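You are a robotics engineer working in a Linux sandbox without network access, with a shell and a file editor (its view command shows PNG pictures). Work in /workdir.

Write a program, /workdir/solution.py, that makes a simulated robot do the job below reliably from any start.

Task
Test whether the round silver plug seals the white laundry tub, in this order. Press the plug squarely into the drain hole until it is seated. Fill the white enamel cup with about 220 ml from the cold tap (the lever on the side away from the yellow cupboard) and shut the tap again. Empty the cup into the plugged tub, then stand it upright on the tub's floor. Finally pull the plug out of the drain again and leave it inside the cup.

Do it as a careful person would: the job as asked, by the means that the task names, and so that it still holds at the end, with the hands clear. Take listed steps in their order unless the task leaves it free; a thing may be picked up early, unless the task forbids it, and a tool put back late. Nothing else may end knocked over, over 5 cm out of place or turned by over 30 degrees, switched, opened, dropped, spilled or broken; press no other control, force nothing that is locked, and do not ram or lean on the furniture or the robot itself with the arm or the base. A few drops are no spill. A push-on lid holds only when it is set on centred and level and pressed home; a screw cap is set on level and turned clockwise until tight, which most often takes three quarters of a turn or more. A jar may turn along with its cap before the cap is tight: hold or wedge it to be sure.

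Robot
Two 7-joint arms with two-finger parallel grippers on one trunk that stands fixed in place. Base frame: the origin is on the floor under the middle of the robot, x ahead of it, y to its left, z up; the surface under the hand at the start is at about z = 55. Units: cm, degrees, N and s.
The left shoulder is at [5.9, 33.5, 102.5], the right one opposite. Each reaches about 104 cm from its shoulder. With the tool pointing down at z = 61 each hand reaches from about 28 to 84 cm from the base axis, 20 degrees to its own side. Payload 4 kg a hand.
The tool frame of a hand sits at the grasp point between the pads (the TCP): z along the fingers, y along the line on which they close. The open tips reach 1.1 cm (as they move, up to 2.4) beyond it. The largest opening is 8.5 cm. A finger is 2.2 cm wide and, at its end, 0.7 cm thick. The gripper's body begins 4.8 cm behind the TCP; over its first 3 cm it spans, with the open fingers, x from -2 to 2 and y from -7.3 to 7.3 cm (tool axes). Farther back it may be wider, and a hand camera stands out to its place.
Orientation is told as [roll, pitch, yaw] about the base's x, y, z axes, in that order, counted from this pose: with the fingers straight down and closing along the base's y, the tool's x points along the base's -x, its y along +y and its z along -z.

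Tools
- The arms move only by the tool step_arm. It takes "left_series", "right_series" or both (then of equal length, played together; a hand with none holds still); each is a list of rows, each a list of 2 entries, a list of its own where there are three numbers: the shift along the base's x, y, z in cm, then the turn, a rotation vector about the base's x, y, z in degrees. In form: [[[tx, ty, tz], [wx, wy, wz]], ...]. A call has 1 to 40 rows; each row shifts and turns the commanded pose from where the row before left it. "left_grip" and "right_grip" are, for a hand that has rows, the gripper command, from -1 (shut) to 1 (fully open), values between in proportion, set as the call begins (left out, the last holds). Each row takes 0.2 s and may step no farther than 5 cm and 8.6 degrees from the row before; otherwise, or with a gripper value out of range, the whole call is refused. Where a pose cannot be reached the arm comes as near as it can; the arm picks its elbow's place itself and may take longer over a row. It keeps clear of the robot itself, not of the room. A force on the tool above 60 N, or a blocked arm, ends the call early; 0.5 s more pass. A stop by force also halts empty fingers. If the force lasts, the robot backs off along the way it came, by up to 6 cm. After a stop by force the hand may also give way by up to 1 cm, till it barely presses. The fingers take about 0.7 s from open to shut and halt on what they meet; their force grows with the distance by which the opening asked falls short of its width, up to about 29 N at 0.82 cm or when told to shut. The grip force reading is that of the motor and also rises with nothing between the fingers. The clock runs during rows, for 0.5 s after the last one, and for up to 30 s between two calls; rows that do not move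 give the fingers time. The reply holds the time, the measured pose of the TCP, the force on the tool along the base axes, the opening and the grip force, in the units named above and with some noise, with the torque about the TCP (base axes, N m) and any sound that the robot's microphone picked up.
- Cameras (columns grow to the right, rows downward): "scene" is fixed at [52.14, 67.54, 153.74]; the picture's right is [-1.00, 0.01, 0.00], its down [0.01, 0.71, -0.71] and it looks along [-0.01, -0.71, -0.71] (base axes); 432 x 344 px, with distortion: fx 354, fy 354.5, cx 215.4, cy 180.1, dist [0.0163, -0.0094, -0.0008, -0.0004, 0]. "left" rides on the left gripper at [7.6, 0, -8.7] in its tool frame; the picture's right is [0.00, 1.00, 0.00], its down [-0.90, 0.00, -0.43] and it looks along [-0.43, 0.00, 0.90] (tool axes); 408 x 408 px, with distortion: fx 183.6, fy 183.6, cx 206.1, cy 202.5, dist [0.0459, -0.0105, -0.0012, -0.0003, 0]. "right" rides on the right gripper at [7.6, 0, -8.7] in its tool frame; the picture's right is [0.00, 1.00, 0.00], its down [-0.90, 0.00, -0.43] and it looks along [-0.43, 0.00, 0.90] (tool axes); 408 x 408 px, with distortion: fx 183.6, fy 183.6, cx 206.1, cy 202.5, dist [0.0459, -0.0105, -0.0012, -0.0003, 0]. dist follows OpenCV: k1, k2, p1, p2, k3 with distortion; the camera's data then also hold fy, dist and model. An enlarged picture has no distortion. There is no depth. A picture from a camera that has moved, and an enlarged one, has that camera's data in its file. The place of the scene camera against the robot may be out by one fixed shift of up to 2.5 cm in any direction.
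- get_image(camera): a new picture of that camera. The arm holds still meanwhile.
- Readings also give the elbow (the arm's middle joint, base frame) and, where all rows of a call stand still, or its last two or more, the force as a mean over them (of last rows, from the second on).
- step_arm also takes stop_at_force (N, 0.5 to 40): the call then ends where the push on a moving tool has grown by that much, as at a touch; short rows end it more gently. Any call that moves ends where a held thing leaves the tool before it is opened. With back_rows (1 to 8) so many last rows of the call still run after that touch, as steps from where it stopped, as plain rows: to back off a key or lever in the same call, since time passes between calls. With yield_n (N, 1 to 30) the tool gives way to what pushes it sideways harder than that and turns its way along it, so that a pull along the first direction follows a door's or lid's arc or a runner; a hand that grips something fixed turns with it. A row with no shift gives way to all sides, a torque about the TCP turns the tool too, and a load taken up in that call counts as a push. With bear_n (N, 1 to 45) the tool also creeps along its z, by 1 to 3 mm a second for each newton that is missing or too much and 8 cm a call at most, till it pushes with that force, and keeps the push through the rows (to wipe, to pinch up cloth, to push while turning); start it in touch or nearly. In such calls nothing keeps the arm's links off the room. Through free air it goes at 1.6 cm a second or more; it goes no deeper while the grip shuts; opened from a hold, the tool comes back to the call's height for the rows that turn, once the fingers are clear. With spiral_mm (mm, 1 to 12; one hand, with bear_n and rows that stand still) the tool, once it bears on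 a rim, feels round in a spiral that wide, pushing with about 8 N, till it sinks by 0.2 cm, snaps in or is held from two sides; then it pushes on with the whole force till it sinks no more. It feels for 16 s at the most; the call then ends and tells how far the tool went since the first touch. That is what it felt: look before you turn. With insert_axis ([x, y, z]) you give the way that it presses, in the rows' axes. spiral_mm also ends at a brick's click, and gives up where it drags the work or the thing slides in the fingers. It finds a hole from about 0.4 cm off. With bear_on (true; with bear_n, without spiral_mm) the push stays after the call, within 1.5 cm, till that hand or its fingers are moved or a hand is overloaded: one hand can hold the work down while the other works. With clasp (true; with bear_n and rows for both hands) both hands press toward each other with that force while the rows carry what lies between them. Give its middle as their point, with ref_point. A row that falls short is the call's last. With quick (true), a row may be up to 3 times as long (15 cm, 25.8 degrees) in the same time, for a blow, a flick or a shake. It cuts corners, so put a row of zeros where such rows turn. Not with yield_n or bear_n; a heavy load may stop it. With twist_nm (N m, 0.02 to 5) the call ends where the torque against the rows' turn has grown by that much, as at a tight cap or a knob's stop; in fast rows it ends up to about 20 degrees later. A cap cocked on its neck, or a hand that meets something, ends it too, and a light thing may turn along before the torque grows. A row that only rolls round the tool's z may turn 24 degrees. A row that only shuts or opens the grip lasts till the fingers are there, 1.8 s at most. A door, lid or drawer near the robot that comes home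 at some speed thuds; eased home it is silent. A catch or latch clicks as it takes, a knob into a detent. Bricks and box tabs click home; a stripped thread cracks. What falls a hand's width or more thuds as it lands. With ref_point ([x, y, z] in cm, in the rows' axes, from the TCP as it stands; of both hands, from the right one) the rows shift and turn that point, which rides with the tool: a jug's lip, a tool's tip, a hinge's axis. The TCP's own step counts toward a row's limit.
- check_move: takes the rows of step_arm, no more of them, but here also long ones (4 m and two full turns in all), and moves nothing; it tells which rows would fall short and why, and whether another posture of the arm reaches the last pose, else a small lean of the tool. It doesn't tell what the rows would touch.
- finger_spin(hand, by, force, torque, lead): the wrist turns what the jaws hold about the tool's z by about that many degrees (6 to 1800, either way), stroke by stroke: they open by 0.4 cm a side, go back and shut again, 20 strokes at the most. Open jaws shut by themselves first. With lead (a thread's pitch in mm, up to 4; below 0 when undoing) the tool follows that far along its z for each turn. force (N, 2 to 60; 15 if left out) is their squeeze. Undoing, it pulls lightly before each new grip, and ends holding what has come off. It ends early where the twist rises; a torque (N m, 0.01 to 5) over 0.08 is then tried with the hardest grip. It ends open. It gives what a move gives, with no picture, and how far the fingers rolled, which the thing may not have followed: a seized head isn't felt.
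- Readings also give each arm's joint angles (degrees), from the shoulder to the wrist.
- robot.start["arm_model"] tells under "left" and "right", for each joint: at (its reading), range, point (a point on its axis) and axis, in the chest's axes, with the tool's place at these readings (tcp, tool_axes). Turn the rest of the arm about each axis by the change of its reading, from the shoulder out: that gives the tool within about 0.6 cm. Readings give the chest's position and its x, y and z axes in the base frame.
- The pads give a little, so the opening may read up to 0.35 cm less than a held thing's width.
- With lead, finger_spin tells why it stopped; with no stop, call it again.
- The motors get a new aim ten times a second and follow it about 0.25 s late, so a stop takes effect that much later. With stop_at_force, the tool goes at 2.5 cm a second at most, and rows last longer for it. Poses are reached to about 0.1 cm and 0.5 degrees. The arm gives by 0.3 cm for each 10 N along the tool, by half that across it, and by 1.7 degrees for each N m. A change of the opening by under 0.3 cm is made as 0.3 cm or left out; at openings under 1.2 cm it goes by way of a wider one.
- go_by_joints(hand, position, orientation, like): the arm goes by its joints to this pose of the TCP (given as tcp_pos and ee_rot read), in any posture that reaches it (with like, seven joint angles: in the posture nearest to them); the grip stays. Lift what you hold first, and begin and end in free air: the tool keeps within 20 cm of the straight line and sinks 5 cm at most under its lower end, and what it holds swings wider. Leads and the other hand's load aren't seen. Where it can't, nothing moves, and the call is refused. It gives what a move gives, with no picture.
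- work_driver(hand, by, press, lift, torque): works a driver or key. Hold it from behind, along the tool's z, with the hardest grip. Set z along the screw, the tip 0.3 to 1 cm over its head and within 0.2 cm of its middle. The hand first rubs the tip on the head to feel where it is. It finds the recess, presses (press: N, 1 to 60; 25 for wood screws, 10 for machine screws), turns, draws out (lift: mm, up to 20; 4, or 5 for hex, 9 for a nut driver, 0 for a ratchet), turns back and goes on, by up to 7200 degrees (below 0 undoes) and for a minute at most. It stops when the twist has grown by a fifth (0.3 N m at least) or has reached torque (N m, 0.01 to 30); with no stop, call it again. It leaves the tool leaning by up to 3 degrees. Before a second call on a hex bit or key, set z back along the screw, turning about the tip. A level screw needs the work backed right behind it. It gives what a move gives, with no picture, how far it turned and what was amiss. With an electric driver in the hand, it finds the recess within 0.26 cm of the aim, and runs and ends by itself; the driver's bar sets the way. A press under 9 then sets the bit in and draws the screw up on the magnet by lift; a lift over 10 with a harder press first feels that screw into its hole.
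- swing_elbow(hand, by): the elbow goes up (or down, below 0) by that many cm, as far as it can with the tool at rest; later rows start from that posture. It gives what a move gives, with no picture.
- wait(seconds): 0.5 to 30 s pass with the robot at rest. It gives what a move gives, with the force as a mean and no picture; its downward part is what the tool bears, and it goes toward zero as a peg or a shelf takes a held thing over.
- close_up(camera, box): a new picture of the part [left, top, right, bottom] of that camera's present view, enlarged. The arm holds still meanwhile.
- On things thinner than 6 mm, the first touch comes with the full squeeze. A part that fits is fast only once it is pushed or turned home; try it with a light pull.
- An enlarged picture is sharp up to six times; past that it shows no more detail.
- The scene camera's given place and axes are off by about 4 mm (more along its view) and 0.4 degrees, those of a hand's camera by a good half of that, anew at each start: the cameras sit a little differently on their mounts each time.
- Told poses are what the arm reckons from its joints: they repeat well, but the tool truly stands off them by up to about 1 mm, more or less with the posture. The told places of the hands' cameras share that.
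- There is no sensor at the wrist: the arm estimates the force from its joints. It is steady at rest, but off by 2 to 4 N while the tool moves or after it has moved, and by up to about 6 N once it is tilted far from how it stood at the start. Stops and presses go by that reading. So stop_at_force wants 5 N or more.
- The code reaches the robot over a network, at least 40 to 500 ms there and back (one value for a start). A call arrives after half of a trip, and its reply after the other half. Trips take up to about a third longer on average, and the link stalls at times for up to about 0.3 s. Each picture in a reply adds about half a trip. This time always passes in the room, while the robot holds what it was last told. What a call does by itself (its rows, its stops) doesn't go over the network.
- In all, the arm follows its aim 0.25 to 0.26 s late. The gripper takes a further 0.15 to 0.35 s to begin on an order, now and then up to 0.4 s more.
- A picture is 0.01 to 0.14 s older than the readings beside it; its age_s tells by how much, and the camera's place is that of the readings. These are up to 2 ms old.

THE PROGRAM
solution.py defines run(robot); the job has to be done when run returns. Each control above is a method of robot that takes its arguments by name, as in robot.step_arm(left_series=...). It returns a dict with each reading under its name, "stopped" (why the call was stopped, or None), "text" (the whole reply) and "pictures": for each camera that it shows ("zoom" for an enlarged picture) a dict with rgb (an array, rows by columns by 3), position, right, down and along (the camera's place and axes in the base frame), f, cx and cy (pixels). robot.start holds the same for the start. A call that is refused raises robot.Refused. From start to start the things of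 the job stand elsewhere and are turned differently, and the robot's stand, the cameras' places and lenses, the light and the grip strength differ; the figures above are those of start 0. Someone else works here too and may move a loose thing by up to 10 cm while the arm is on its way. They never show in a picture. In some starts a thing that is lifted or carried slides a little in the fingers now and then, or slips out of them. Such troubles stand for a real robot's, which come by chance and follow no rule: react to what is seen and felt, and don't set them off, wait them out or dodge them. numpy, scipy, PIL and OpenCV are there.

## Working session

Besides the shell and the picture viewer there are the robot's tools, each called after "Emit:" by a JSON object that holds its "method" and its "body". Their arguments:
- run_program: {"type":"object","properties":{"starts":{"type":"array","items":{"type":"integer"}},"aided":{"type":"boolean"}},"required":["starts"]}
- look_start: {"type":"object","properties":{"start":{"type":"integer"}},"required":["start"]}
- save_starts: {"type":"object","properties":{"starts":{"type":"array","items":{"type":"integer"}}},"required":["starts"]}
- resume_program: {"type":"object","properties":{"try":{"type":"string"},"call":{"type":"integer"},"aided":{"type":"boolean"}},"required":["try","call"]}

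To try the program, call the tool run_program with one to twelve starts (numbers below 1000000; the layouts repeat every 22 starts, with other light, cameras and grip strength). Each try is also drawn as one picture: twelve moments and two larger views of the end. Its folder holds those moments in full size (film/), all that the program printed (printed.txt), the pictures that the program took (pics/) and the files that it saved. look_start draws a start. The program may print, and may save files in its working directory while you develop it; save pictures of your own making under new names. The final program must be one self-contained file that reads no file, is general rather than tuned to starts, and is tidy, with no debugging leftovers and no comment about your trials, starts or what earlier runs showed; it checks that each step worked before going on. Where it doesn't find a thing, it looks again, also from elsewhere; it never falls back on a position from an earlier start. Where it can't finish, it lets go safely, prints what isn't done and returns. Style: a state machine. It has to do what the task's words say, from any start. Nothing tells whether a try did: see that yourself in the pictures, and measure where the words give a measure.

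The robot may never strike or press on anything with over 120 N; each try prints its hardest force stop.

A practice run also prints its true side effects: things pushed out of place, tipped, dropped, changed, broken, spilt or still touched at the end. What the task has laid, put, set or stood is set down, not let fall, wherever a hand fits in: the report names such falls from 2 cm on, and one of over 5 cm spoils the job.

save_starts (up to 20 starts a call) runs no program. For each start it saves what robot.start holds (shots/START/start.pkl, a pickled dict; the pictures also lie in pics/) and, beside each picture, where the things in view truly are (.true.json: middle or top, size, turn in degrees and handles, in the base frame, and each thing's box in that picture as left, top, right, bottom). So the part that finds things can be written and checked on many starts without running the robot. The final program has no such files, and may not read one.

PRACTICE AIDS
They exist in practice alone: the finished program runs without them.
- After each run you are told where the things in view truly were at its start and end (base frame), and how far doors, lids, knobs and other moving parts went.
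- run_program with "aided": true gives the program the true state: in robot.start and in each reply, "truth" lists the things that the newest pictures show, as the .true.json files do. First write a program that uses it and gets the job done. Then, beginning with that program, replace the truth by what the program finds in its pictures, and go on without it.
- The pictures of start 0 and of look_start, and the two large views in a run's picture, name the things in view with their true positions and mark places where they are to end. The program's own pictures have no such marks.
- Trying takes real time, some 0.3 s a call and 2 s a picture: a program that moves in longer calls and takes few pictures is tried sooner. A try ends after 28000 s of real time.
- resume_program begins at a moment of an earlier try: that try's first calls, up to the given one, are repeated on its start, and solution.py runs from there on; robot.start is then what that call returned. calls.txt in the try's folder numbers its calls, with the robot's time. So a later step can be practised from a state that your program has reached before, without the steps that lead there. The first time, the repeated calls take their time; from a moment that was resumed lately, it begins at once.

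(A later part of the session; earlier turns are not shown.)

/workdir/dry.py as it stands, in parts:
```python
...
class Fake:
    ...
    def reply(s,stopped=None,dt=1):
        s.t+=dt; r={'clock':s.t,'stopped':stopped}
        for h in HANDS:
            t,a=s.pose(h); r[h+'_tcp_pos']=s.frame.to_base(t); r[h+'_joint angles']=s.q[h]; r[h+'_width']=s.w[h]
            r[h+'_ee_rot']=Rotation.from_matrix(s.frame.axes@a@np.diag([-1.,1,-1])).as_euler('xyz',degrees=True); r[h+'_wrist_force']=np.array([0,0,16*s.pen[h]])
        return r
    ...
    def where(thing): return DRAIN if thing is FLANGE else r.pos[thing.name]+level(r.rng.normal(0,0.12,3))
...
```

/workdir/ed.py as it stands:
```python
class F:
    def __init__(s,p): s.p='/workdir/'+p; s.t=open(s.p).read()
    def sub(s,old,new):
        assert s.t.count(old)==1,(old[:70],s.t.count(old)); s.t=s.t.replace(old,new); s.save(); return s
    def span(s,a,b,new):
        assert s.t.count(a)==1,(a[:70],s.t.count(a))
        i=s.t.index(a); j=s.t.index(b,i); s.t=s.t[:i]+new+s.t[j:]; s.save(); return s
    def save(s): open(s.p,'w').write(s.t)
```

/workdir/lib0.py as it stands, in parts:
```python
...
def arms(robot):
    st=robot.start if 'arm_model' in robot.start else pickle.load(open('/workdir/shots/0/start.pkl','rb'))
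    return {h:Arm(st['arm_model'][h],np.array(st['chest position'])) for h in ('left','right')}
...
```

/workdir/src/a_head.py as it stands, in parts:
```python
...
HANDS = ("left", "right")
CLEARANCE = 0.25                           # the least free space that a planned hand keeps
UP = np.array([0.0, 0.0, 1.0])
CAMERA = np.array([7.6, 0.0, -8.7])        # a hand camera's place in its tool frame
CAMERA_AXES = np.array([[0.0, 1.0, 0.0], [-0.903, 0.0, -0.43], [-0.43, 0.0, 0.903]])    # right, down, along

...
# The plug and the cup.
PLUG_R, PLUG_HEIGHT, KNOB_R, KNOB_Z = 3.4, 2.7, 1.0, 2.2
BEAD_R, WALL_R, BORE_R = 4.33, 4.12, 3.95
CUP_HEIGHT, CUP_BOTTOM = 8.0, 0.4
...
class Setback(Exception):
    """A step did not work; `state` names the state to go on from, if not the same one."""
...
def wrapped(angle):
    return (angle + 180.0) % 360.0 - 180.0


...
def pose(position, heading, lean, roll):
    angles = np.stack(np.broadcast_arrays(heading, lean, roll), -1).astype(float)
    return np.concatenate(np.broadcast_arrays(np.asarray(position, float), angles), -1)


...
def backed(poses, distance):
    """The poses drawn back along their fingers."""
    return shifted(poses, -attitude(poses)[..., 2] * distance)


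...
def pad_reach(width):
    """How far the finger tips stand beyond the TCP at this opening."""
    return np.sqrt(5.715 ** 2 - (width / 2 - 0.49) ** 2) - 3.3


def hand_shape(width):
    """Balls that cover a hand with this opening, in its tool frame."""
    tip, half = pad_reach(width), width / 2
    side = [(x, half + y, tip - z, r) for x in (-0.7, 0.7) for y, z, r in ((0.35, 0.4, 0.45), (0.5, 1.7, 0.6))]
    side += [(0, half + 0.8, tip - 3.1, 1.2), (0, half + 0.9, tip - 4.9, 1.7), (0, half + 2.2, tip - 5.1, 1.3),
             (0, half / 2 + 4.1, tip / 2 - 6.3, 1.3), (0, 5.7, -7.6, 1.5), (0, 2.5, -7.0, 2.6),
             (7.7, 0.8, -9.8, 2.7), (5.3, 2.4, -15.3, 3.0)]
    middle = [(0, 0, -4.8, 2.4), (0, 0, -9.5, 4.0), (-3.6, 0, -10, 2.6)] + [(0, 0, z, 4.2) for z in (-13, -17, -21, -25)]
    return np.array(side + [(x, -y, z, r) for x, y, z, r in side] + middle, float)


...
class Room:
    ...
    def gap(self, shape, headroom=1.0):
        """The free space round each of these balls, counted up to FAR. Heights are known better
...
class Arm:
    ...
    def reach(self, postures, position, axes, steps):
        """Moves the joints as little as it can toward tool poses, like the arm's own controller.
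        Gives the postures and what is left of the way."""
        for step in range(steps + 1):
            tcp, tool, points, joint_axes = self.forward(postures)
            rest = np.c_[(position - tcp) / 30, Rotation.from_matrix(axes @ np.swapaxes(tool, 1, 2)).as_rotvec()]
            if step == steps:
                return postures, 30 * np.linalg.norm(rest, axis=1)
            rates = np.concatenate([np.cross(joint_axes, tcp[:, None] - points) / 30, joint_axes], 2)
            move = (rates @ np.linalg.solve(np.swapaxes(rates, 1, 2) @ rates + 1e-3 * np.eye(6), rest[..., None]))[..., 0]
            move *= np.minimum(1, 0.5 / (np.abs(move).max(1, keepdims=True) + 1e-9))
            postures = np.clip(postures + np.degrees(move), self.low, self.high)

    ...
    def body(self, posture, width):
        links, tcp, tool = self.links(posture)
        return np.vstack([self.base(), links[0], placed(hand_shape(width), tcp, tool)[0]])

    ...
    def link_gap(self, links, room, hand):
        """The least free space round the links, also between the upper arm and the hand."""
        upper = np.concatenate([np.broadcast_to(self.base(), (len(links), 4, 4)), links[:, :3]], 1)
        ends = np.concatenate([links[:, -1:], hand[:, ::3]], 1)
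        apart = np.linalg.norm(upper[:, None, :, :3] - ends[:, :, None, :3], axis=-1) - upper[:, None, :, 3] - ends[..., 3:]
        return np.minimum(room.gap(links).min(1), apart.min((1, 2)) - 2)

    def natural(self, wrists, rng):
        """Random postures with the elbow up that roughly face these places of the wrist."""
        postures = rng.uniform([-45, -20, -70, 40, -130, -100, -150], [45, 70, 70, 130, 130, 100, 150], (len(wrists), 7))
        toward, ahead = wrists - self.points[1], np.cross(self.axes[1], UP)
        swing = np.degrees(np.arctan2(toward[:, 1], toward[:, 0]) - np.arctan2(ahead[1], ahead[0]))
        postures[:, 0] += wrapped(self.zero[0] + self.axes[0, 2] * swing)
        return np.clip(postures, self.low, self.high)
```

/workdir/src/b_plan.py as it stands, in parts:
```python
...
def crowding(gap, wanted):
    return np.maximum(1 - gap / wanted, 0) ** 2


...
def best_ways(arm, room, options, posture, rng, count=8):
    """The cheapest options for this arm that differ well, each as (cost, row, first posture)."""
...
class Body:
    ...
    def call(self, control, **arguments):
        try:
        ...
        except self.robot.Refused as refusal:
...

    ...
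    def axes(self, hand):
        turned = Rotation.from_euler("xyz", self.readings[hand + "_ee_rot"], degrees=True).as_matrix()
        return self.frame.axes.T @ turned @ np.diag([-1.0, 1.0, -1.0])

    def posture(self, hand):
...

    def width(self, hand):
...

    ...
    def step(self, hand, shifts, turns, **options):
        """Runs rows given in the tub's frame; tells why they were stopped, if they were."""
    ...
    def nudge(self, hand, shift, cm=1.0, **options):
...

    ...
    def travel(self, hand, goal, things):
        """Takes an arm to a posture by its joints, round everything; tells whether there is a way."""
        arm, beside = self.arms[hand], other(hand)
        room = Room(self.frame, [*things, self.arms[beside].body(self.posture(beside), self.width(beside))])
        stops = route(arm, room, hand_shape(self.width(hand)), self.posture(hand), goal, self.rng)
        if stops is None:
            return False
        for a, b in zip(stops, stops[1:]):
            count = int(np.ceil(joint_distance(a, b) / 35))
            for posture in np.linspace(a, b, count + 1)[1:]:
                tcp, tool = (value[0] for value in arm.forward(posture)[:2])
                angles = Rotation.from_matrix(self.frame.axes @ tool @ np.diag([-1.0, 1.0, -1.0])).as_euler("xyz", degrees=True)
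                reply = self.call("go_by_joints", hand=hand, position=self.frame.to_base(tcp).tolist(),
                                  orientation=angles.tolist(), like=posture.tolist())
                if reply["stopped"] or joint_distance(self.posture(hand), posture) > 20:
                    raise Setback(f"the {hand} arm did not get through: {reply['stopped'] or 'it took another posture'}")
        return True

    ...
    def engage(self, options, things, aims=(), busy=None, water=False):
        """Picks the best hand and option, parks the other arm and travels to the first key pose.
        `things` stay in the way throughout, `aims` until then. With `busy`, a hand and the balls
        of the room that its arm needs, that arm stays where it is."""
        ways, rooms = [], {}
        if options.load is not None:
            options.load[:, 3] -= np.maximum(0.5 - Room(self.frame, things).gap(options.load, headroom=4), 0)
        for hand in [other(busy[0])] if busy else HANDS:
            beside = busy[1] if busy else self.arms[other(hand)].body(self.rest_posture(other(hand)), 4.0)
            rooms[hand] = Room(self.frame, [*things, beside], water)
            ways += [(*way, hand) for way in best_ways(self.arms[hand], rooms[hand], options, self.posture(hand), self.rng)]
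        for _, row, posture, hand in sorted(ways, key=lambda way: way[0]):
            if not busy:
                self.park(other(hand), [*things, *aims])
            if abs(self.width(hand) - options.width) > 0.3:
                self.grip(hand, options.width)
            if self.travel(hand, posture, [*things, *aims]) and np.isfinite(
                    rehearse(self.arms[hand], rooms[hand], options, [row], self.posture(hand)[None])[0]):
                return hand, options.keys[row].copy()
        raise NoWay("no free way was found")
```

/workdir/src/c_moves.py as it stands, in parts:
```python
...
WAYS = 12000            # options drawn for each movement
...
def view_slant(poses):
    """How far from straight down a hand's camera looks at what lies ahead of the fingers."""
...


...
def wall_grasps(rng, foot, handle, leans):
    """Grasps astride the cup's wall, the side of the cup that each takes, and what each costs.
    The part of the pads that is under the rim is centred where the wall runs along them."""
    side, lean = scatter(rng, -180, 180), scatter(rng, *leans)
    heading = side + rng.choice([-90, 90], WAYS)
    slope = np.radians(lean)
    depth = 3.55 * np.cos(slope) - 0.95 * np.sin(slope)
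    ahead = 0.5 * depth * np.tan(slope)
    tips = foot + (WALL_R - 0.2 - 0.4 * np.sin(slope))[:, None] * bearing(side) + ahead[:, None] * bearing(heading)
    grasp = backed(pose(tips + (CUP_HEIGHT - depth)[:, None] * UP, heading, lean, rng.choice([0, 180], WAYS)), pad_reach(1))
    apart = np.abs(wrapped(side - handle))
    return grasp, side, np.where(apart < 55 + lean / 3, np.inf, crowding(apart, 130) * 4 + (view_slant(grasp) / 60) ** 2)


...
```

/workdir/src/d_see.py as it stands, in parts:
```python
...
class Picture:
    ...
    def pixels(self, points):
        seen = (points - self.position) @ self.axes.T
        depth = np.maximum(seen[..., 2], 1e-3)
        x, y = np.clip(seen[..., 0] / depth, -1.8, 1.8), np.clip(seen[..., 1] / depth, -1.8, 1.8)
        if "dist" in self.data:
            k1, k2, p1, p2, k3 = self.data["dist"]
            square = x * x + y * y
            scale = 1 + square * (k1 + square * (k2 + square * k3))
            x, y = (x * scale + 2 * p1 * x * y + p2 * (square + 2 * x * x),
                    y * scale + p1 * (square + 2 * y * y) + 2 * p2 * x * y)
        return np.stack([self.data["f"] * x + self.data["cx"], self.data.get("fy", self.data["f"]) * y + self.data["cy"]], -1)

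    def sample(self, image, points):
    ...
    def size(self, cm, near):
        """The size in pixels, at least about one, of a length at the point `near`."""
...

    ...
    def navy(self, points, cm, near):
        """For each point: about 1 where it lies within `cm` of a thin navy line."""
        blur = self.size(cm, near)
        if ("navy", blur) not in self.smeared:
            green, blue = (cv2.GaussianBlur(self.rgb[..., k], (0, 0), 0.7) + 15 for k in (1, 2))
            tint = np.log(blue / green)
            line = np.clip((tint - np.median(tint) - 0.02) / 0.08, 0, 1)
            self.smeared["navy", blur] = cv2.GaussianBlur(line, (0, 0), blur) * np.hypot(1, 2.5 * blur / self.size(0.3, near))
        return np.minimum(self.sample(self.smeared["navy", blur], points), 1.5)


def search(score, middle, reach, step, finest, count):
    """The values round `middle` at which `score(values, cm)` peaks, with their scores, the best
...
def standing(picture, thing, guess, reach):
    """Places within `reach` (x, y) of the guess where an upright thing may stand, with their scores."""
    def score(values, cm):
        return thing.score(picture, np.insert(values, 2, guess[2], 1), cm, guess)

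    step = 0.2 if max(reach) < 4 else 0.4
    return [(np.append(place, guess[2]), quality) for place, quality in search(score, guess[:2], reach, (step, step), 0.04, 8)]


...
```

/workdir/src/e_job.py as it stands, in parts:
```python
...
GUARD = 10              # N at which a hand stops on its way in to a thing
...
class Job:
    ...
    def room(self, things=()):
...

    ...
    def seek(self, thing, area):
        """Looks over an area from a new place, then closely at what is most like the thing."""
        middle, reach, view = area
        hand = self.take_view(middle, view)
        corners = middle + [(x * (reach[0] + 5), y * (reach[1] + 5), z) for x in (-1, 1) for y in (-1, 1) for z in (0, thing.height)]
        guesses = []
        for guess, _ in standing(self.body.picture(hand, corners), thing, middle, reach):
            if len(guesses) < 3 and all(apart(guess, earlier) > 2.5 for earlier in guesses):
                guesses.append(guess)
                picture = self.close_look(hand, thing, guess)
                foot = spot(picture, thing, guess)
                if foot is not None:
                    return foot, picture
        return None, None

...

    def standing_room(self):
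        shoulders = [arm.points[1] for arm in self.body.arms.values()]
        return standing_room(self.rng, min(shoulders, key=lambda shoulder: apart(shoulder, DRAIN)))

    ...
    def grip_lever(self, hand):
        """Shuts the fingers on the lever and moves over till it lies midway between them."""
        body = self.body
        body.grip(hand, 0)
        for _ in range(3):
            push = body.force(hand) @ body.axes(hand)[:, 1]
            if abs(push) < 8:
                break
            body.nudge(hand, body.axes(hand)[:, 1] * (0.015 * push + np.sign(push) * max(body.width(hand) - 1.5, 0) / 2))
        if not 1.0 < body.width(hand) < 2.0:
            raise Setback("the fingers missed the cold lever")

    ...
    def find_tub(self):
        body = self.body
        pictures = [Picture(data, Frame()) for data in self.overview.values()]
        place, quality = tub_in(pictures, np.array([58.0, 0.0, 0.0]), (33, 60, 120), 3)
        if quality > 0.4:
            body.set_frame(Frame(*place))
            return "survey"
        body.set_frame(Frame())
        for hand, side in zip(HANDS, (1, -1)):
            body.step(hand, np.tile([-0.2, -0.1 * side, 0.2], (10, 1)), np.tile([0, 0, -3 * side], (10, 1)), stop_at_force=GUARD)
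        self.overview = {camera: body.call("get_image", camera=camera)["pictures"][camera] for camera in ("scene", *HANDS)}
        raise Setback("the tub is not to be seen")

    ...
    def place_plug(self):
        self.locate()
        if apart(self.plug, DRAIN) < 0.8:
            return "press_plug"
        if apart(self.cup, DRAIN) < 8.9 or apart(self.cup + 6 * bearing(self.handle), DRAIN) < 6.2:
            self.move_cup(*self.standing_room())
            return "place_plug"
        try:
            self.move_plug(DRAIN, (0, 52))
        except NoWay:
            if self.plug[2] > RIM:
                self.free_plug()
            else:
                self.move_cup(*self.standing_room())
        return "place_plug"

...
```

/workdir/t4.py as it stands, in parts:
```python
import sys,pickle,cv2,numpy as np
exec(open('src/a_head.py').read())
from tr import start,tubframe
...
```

```bash
cd /workdir && python3 - <<'E'
from ed import F
F('src/a_head.py').sub("PLUG_R, PLUG_HEIGHT, KNOB_R, KNOB_Z = 3.4, 2.7, 1.0, 2.2","PLUG_R, PLUG_HEIGHT, KNOB_Z = 3.4, 2.7, 2.2") \
.sub("""    middle = [(0, 0, -4.8, 2.4), (0, 0, -9.5, 4.0), (-3.6, 0, -10, 2.6)] + [(0, 0, z, 4.2) for z in (-13, -17, -21, -25)]
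    return np.array(side + [(x, -y, z, r) for x, y, z, r in side] + middle, float)""",
"""    middle = [(0, 0, -4.8, 2.4), (0, 0, -9.5, 4.0), (-3.6, 0, -10, 2.6)]
    wrist = [(0, 0, z, 4.2) for z in (-13, -17, -21, -25)]
    return np.array(side + [(x, -y, z, r) for x, y, z, r in side] + middle + wrist, float)""") \
.sub("""            move = (rates @ np.linalg.solve(np.swapaxes(rates, 1, 2) @ rates + 1e-3 * np.eye(6), rest[..., None]))[..., 0]
""","""            damped = np.swapaxes(rates, 1, 2) @ rates + 1e-3 * np.eye(6)
            move = (rates @ np.linalg.solve(damped, rest[..., None]))[..., 0]
""") \
.sub("""        apart = np.linalg.norm(upper[:, None, :, :3] - ends[:, :, None, :3], axis=-1) - upper[:, None, :, 3] - ends[..., 3:]
        return np.minimum(room.gap(links).min(1), apart.min((1, 2)) - 2)""",
"""        spans = np.linalg.norm(upper[:, None, :, :3] - ends[:, :, None, :3], axis=-1)
        return np.minimum(room.gap(links).min(1), (spans - upper[:, None, :, 3] - ends[..., 3:]).min((1, 2)) - 2)""") \
.sub("""        postures = rng.uniform([-45, -20, -70, 40, -130, -100, -150], [45, 70, 70, 130, 130, 100, 150], (len(wrists), 7))
""","""        low, high = [-45, -20, -70, 40, -130, -100, -150], [45, 70, 70, 130, 130, 100, 150]
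        postures = rng.uniform(low, high, (len(wrists), 7))
""")
F('src/b_plan.py').sub("""                angles = Rotation.from_matrix(self.frame.axes @ tool @ np.diag([-1.0, 1.0, -1.0])).as_euler("xyz", degrees=True)
""","""                angles = Rotation.from_matrix(self.frame.axes @ tool @ FINGERS_DOWN).as_euler("xyz", degrees=True)
""").sub("return self.frame.axes.T @ turned @ np.diag([-1.0, 1.0, -1.0])","return self.frame.axes.T @ turned @ FINGERS_DOWN") \
.sub("""                    raise Setback(f"the {hand} arm did not get through: {reply['stopped'] or 'it took another posture'}")""",
"""                    raise Setback(f"the {hand} arm did not get through: {reply['stopped'] or 'it went astray'}")""") \
.sub("""            ways += [(*way, hand) for way in best_ways(self.arms[hand], rooms[hand], options, self.posture(hand), self.rng)]
""","""            found = best_ways(self.arms[hand], rooms[hand], options, self.posture(hand), self.rng)
            ways += [(*way, hand) for way in found]
""")
F('src/a_head.py').sub("UP = np.array([0.0, 0.0, 1.0])\n","UP = np.array([0.0, 0.0, 1.0])\nFINGERS_DOWN = np.diag([-1.0, 1.0, -1.0])  # the tool's axes at a reading of no roll, pitch or yaw\n")
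F('src/c_moves.py').sub("""    grasp = backed(pose(tips + (CUP_HEIGHT - depth)[:, None] * UP, heading, lean, rng.choice([0, 180], WAYS)), pad_reach(1))
    apart = np.abs(wrapped(side - handle))
    return grasp, side, np.where(apart < 55 + lean / 3, np.inf, crowding(apart, 130) * 4 + (view_slant(grasp) / 60) ** 2)
""","""    tips[:, 2] += CUP_HEIGHT - depth
    grasp = backed(pose(tips, heading, lean, rng.choice([0, 180], WAYS)), pad_reach(1))
    off_handle = np.abs(wrapped(side - handle))
    cost = 4 * crowding(off_handle, 130) + (view_slant(grasp) / 60) ** 2
    return grasp, side, np.where(off_handle < 55 + lean / 3, np.inf, cost)
""")
F('src/d_see.py').sub("""        return np.stack([self.data["f"] * x + self.data["cx"], self.data.get("fy", self.data["f"]) * y + self.data["cy"]], -1)
""","""        lens = self.data
        return np.stack([lens["f"] * x + lens["cx"], lens.get("fy", lens["f"]) * y + lens["cy"]], -1)
""").sub("""            self.smeared["navy", blur] = cv2.GaussianBlur(line, (0, 0), blur) * np.hypot(1, 2.5 * blur / self.size(0.3, near))
""","""            gain = np.hypot(1, 2.5 * blur / self.size(0.3, near))
            self.smeared["navy", blur] = gain * cv2.GaussianBlur(line, (0, 0), blur)
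""").sub("""    return [(np.append(place, guess[2]), quality) for place, quality in search(score, guess[:2], reach, (step, step), 0.04, 8)]
""","""    found = search(score, guess[:2], reach, (step, step), 0.04, 8)
    return [(np.append(place, guess[2]), quality) for place, quality in found]
""")
F('src/e_job.py').sub("""        corners = middle + [(x * (reach[0] + 5), y * (reach[1] + 5), z) for x in (-1, 1) for y in (-1, 1) for z in (0, thing.height)]
""","""        wide, long = np.add(reach, 5)
        corners = middle + [(x, y, z) for x in (-wide, wide) for y in (-long, long) for z in (0, thing.height)]
""").sub("""            body.nudge(hand, body.axes(hand)[:, 1] * (0.015 * push + np.sign(push) * max(body.width(hand) - 1.5, 0) / 2))
""","""            play = max(body.width(hand) - 1.5, 0)
            body.nudge(hand, body.axes(hand)[:, 1] * (0.015 * push + np.sign(push) * play / 2))
""").sub("""            body.step(hand, np.tile([-0.2, -0.1 * side, 0.2], (10, 1)), np.tile([0, 0, -3 * side], (10, 1)), stop_at_force=GUARD)
        self.overview = {camera: body.call("get_image", camera=camera)["pictures"][camera] for camera in ("scene", *HANDS)}
""","""            shifts, turns = np.tile([-0.2, -0.1 * side, 0.2], (10, 1)), np.tile([0, 0, -3 * side], (10, 1))
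            body.step(hand, shifts, turns, stop_at_force=GUARD)
        self.overview = {name: body.call("get_image", camera=name)["pictures"][name] for name in ("scene", *HANDS)}
""")
s=open('src/e_job.py').read().replace("def standing_room(self)","def cup_places(self)").replace("self.standing_room()","self.cup_places()"); open('src/e_job.py','w').write(s)
E
python3 build.py; awk 'length>120{print FILENAME":"FNR": "length}' src/*.py; grep -n "standing_room" *.py | grep -v "^sol\|^solution" ; timeout 300 python3 dry.py 1 0 3 2>&1 | tail -5; cp aided.py solution.py
```

```text
3 cpu 21 t 336 {} {} Done: the plug lies in the cup, which st
```

Emit:
{"method": "run_program", "body": {"starts": [112,113,114,115,116,117,118,119,120,121,122,123], "aided": true}}

```text
start 112: the program ran to its end; ended at 431 s after 189 calls; force stops 0; side effects: none; picture: runs/029_start112/film.png
truly, at the start (base frame, cm): plug middle [70.1, 35.1, 87.3], turned -165.0 degrees; laundry tub plug hole top [64.6, 0.9, 55.0], turned -45.0 degrees; mixing cup middle [63.5, 9.5, 59.0], turned 30.0 degrees; laundry tub middle [66.8, 3.1, 43.0], turned -45.0 degrees; laundry tub inside top [62.4, -1.2, 55.0], turned -45.0 degrees; tap spout middle [78.3, 14.6, 113.0], turned to 0.0 degrees (shut 0.0, open 60.0); hot tap middle [79.3, 24.7, 93.1], turned to 0.0 degrees (shut 0.0, open 85.0)
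truly, at the end (base frame, cm): plug middle [63.7, 13.5, 56.7], turned -171.0 degrees; laundry tub plug hole top [64.6, 0.9, 55.0], turned -45.0 degrees; mixing cup middle [64.9, 14.4, 59.0], turned 38.0 degrees; laundry tub middle [66.8, 3.1, 43.0], turned -45.0 degrees; laundry tub inside top [62.4, -1.2, 55.0], turned -45.0 degrees
truly, parts that move: tap spout turns from 0 (shut) to 60 (open) degrees: 0 at the start, 0 to 0 on the way, 0 at the end; hot tap turns from 0 (shut) to 85 (open) degrees: 0 at the start, 0 to 0 on the way, 0 at the end; cold tap turns from 0 (shut) to 85 (open) degrees: -0 at the start, -0 to 7 on the way, 0.1 at the end
The cup holds about 218 ml.
Done: the plug lies in the cup, which stands upright in the tub.

start 113: the program ran to its end; ended at 391 s after 163 calls; force stops 0; side effects: none; picture: runs/029_start113/film.png
truly, at the start (base frame, cm): plug middle [80.2, 12.9, 87.3], turned -152.0 degrees; laundry tub plug hole top [56.3, -5.0, 55.0], turned -90.0 degrees; mixing cup middle [68.0, -5.6, 59.0], turned -77.0 degrees; laundry tub middle [59.4, -5.0, 43.0], turned -90.0 degrees; laundry tub inside top [53.3, -5.0, 55.0], turned -90.0 degrees; tap spout middle [75.7, -5.0, 113.0], turned to 0.0 degrees (shut 0.0, open 60.0)
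truly, at the end (base frame, cm): plug middle [59.0, -20.6, 56.7], turned -125.0 degrees; laundry tub plug hole top [56.3, -5.0, 55.0], turned -90.0 degrees; mixing cup middle [59.0, -21.9, 59.0], turned -93.0 degrees; laundry tub middle [59.4, -5.0, 43.0], turned -90.0 degrees; laundry tub inside top [53.3, -5.0, 55.0], turned -90.0 degrees
truly, parts that move: tap spout turns from 0 (shut) to 60 (open) degrees: 0 at the start, 0 to 0 on the way, 0 at the end; cold tap turns from 0 (shut) to 85 (open) degrees: -0 at the start, -0 to 7.5 on the way, 0 at the end; hot tap turns from 0 (shut) to 85 (open) degrees: 0 at the start, 0 to 0 on the way, 0 at the end
The cup holds about 218 ml.
Done: the plug lies in the cup, which stands upright in the tub.

start 114: the program ran to its end; ended at 535 s after 201 calls; force stops 0; side effects: none; picture: runs/029_start114/film.png
truly, at the start (base frame, cm): plug middle [70.7, 23.3, 87.3], turned 75.0 degrees; laundry tub plug hole top [64.6, -6.2, 55.0], turned -45.0 degrees; mixing cup middle [74.1, -14.2, 59.0], turned -84.0 degrees; laundry tub middle [66.8, -3.9, 43.0], turned -45.0 degrees; laundry tub inside top [62.4, -8.3, 55.0], turned -45.0 degrees
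truly, at the end (base frame, cm): plug middle [66.3, -21.4, 56.7], turned 67.0 degrees; laundry tub plug hole top [64.6, -6.2, 55.0], turned -45.0 degrees; mixing cup middle [66.4, -22.8, 59.0], turned -91.0 degrees; laundry tub middle [66.8, -3.9, 43.0], turned -45.0 degrees; laundry tub inside top [62.4, -8.3, 55.0], turned -45.0 degrees
truly, parts that move: tap spout turns from 0 (shut) to 60 (open) degrees: 0 at the start, 0 to 0 on the way, 0 at the end; hot tap turns from 0 (shut) to 85 (open) degrees: 0 at the start, 0 to 0 on the way, 0 at the end; cold tap turns from 0 (shut) to 85 (open) degrees: -0 at the start, -0 to 7.9 on the way, 0.1 at the end
Setback in press_plug: the knob of the plug was not felt at its height.
The cup holds about 228 ml.
Done: the plug lies in the cup, which stands upright in the tub.

start 115: the program ran to its end; ended at 490 s after 195 calls; force stops 0; side effects: none; picture: runs/029_start115/film.png
truly, at the start (base frame, cm): plug middle [80.4, 16.3, 87.3], turned 75.0 degrees; laundry tub plug hole top [51.3, 0.0, 55.0], turned -90.0 degrees; mixing cup middle [33.4, -17.9, 59.0], turned 81.0 degrees; laundry tub middle [54.4, 0.0, 43.0], turned -90.0 degrees; laundry tub inside top [48.3, 0.0, 55.0], turned -90.0 degrees; tap spout middle [70.7, 0.0, 113.0], turned to 0.0 degrees (shut 0.0, open 60.0)
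truly, at the end (base frame, cm): plug middle [47.3, 14.3, 56.7], turned 90.0 degrees; laundry tub plug hole top [51.3, 0.0, 55.0], turned -90.0 degrees; mixing cup middle [46.2, 15.4, 59.0], turned 137.0 degrees; laundry tub middle [54.4, 0.0, 43.0], turned -90.0 degrees; laundry tub inside top [48.3, 0.0, 55.0], turned -90.0 degrees
truly, parts that move: tap spout turns from 0 (shut) to 60 (open) degrees: 0 at the start, 0 to 0 on the way, -0 at the end; cold tap turns from 0 (shut) to 85 (open) degrees: -0 at the start, -0 to 10 on the way, 0 at the end; hot tap turns from 0 (shut) to 85 (open) degrees: 0 at the start, 0 to 0 on the way, 0 at the end
The cup holds about 228 ml.
Done: the plug lies in the cup, which stands upright in the tub.

start 116: the program ran to its end; ended at 407 s after 163 calls; force stops 0; side effects: none; picture: runs/029_start116/film.png
truly, at the start (base frame, cm): plug middle [78.0, 19.0, 87.3], turned 169.0 degrees; laundry tub plug hole top [64.6, -6.2, 55.0], turned -45.0 degrees; mixing cup middle [49.5, -14.1, 59.0], turned 145.0 degrees; laundry tub middle [66.8, -3.9, 43.0], turned -45.0 degrees; laundry tub inside top [62.4, -8.3, 55.0], turned -45.0 degrees
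truly, at the end (base frame, cm): plug middle [55.3, 1.4, 56.7], turned 150.0 degrees; laundry tub plug hole top [64.6, -6.2, 55.0], turned -45.0 degrees; mixing cup middle [56.0, 2.7, 59.0], turned 71.0 degrees; laundry tub middle [66.8, -3.9, 43.0], turned -45.0 degrees; laundry tub inside top [62.4, -8.3, 55.0], turned -45.0 degrees
truly, parts that move: tap spout turns from 0 (shut) to 60 (open) degrees: 0 at the start, 0 to 0 on the way, 0 at the end; cold tap turns from 0 (shut) to 85 (open) degrees: -0 at the start, -0 to 7.3 on the way, 0 at the end; hot tap turns from 0 (shut) to 85 (open) degrees: 0 at the start, 0 to 0 on the way, -0 at the end; bucket handle turns from 93 (shut) to -93 (open) degrees: 93 at the start, 93 to 93 on the way, 93 at the end
The cup holds about 221 ml.
Done: the plug lies in the cup, which stands upright in the tub.

start 117: the program ran to its end; ended at 484 s after 208 calls; force stops 0; side effects: none; picture: runs/029_start117/film.png
truly, at the start (base frame, cm): plug middle [80.5, 26.3, 87.3], turned 21.0 degrees; laundry tub plug hole top [68.1, -2.6, 55.0], turned -45.0 degrees; mixing cup middle [71.1, -23.9, 59.0], turned -162.0 degrees; laundry tub middle [70.3, -0.4, 43.0], turned -45.0 degrees; laundry tub inside top [66.0, -4.7, 55.0], turned -45.0 degrees
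truly, at the end (base frame, cm): plug middle [59.8, -14.0, 56.7], turned 27.0 degrees; laundry tub plug hole top [68.1, -2.6, 55.0], turned -45.0 degrees; mixing cup middle [58.5, -15.0, 59.0], turned -146.0 degrees; laundry tub middle [70.3, -0.4, 43.0], turned -45.0 degrees; laundry tub inside top [66.0, -4.7, 55.0], turned -45.0 degrees
truly, parts that move: hot tap turns from 0 (shut) to 85 (open) degrees: 0 at the start, 0 to 0 on the way, 0 at the end; tap spout turns from 0 (shut) to 60 (open) degrees: 0 at the start, 0 to 0 on the way, 0 at the end; cold tap turns from 0 (shut) to 85 (open) degrees: -0 at the start, -0 to 7.9 on the way, 0.1 at the end
The cup holds about 218 ml.
Done: the plug lies in the cup, which stands upright in the tub.

start 118: the program ran to its end; ended at 417 s after 178 calls; force stops 0; side effects: none; picture: runs/029_start118/film.png
truly, at the start (base frame, cm): plug middle [73.5, 22.8, 87.3], turned -33.0 degrees; laundry tub plug hole top [64.6, -6.2, 55.0], turned -45.0 degrees; mixing cup middle [64.6, -16.8, 59.0], turned 39.0 degrees; laundry tub middle [66.8, -3.9, 43.0], turned -45.0 degrees; laundry tub inside top [62.4, -8.3, 55.0], turned -45.0 degrees; tap spout middle [78.3, 7.6, 113.0], turned to 0.0 degrees (shut 0.0, open 60.0)
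truly, at the end (base frame, cm): plug middle [51.2, -3.3, 56.7], turned -24.0 degrees; laundry tub plug hole top [64.6, -6.2, 55.0], turned -45.0 degrees; mixing cup middle [50.2, -2.4, 59.0], turned 138.0 degrees; laundry tub middle [66.8, -3.9, 43.0], turned -45.0 degrees; laundry tub inside top [62.4, -8.3, 55.0], turned -45.0 degrees
truly, parts that move: tap spout turns from 0 (shut) to 60 (open) degrees: 0 at the start, 0 to 0 on the way, -0 at the end; cold tap turns from 0 (shut) to 85 (open) degrees: -0 at the start, -0 to 9.7 on the way, 0.2 at the end; hot tap turns from 0 (shut) to 85 (open) degrees: 0 at the start, 0 to 0 on the way, 0 at the end
The cup holds about 225 ml.
Done: the plug lies in the cup, which stands upright in the tub.

start 119: the program ran to its end; ended at 462 s after 210 calls; force stops 0; side effects: none; picture: runs/029_start119/film.png
truly, at the start (base frame, cm): plug middle [72.4, 20.1, 87.3], turned 125.0 degrees; laundry tub plug hole top [64.6, -6.2, 55.0], turned -45.0 degrees; mixing cup middle [73.3, -5.0, 59.0], turned -93.0 degrees; laundry tub middle [66.8, -3.9, 43.0], turned -45.0 degrees; laundry tub inside top [62.4, -8.3, 55.0], turned -45.0 degrees
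truly, at the end (base frame, cm): plug middle [66.5, -21.2, 56.7], turned 118.0 degrees; laundry tub plug hole top [64.6, -6.2, 55.0], turned -45.0 degrees; mixing cup middle [66.5, -22.8, 59.0], turned -91.0 degrees; laundry tub middle [66.8, -3.9, 43.0], turned -45.0 degrees; laundry tub inside top [62.4, -8.3, 55.0], turned -45.0 degrees
truly, parts that move: tap spout turns from 0 (shut) to 60 (open) degrees: 0 at the start, 0 to 0 on the way, 0 at the end; cold tap turns from 0 (shut) to 85 (open) degrees: -0 at the start, -0 to 9.1 on the way, 0 at the end; hot tap turns from 0 (shut) to 85 (open) degrees: 0 at the start, 0 to 0 on the way, 0 at the end
Setback in press_plug: the plug is not seated.
The cup holds about 216 ml.
Done: the plug lies in the cup, which stands upright in the tub.

start 120: the program ran to its end; ended at 447 s after 168 calls; force stops 0; side effects: none; picture: runs/029_start120/film.png
truly, at the start (base frame, cm): plug middle [78.0, 21.0, 87.3], turned -47.0 degrees; laundry tub plug hole top [71.6, -6.2, 55.0], turned -45.0 degrees; mixing cup middle [66.3, -28.2, 59.0], turned 74.0 degrees; laundry tub middle [73.9, -3.9, 43.0], turned -45.0 degrees; laundry tub inside top [69.5, -8.3, 55.0], turned -45.0 degrees
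truly, at the end (base frame, cm): plug middle [57.8, 0.1, 56.7], turned -74.0 degrees; laundry tub plug hole top [71.6, -6.2, 55.0], turned -45.0 degrees; mixing cup middle [56.5, -1.0, 59.0], turned -139.0 degrees; laundry tub middle [73.9, -3.9, 43.0], turned -45.0 degrees; laundry tub inside top [69.5, -8.3, 55.0], turned -45.0 degrees
truly, parts that move: tap spout turns from 0 (shut) to 60 (open) degrees: 0 at the start, 0 to 0 on the way, 0 at the end; hot tap turns from 0 (shut) to 85 (open) degrees: 0 at the start, 0 to 0 on the way, 0 at the end; cold tap turns from 0 (shut) to 85 (open) degrees: -0 at the start, -0 to 7.3 on the way, 0 at the end
The cup holds about 225 ml.
Done: the plug lies in the cup, which stands upright in the tub.

start 121: the program ran to its end; ended at 418 s after 167 calls; force stops 0; side effects: none; picture: runs/029_start121/film.png
truly, at the start (base frame, cm): plug middle [65.9, 27.6, 87.3], turned 175.0 degrees; laundry tub plug hole top [64.6, -6.2, 55.0], turned -45.0 degrees; mixing cup middle [53.4, -21.5, 59.0], turned -47.0 degrees; laundry tub middle [66.8, -3.9, 43.0], turned -45.0 degrees; laundry tub inside top [62.4, -8.3, 55.0], turned -45.0 degrees; tap spout middle [78.3, 7.6, 113.0], turned to 0.0 degrees (shut 0.0, open 60.0); hot tap middle [79.3, 17.6, 93.1], turned to 0.0 degrees (shut 0.0, open 85.0)
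truly, at the end (base frame, cm): plug middle [67.3, -18.2, 56.7], turned 156.0 degrees; laundry tub plug hole top [64.6, -6.2, 55.0], turned -45.0 degrees; mixing cup middle [68.9, -17.7, 59.0], turned 15.0 degrees; laundry tub middle [66.8, -3.9, 43.0], turned -45.0 degrees; laundry tub inside top [62.4, -8.3, 55.0], turned -45.0 degrees
truly, parts that move: tap spout turns from 0 (shut) to 60 (open) degrees: 0 at the start, 0 to 0 on the way, 0 at the end; hot tap turns from 0 (shut) to 85 (open) degrees: 0 at the start, 0 to 0 on the way, 0 at the end; cold tap turns from 0 (shut) to 85 (open) degrees: -0 at the start, -0 to 10.2 on the way, 0 at the end
The cup holds about 228 ml.
Done: the plug lies in the cup, which stands upright in the tub.

start 122: the program ran to its end; ended at 447 s after 180 calls; force stops 0; side effects: none; picture: runs/029_start122/film.png
truly, at the start (base frame, cm): plug middle [77.4, 21.8, 87.3], turned 128.0 degrees; laundry tub plug hole top [64.6, -6.2, 55.0], turned -45.0 degrees; mixing cup middle [51.9, -19.2, 59.0], turned 22.0 degrees; laundry tub middle [66.8, -3.9, 43.0], turned -45.0 degrees; laundry tub inside top [62.4, -8.3, 55.0], turned -45.0 degrees
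truly, at the end (base frame, cm): plug middle [56.0, 1.9, 56.7], turned 139.0 degrees; laundry tub plug hole top [64.6, -6.2, 55.0], turned -45.0 degrees; mixing cup middle [55.5, 3.1, 59.0], turned 117.0 degrees; laundry tub middle [66.8, -3.9, 43.0], turned -45.0 degrees; laundry tub inside top [62.4, -8.3, 55.0], turned -45.0 degrees
truly, parts that move: tap spout turns from 0 (shut) to 60 (open) degrees: 0 at the start, 0 to 0 on the way, 0 at the end; hot tap turns from 0 (shut) to 85 (open) degrees: 0 at the start, 0 to 0 on the way, 0 at the end; cold tap turns from 0 (shut) to 85 (open) degrees: -0 at the start, -0 to 7.4 on the way, 0 at the end
The cup holds about 225 ml.
Done: the plug lies in the cup, which stands upright in the tub.

start 123: the program ran to its end; ended at 498 s after 210 calls; force stops 0; side effects: none; picture: runs/029_start123/film.png
truly, at the start (base frame, cm): plug middle [87.1, 6.9, 87.3], turned 130.0 degrees; laundry tub plug hole top [61.3, 0.0, 55.0], turned -90.0 degrees; mixing cup middle [63.2, -10.0, 59.0], turned -77.0 degrees; laundry tub middle [64.4, 0.0, 43.0], turned -90.0 degrees; laundry tub inside top [58.3, 0.0, 55.0], turned -90.0 degrees; tap spout middle [80.7, 0.0, 113.0], turned to 0.0 degrees (shut 0.0, open 60.0)
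truly, at the end (base frame, cm): plug middle [62.2, 12.7, 56.7], turned 82.0 degrees; laundry tub plug hole top [61.3, 0.0, 55.0], turned -90.0 degrees; mixing cup middle [63.5, 12.6, 59.0], turned 4.0 degrees; laundry tub middle [64.4, 0.0, 43.0], turned -90.0 degrees; laundry tub inside top [58.3, 0.0, 55.0], turned -90.0 degrees
truly, parts that move: tap spout turns from 0 (shut) to 60 (open) degrees: 0 at the start, 0 to 0 on the way, 0 at the end; cold tap turns from 0 (shut) to 85 (open) degrees: -0 at the start, -0 to 9.9 on the way, 0.1 at the end; hot tap turns from 0 (shut) to 85 (open) degrees: 0 at the start, 0 to 0 on the way, 0 at the end
Setback in place_cup: the cup is not where it was.
The cup holds about 221 ml.
Setback in stow_plug: the left hand did not get through: stopped in row 8 (left hand): the held thing left the tool; the commanded pose is now the measured one.
Done: the plug lies in the cup, which stands upright in the tub.
```

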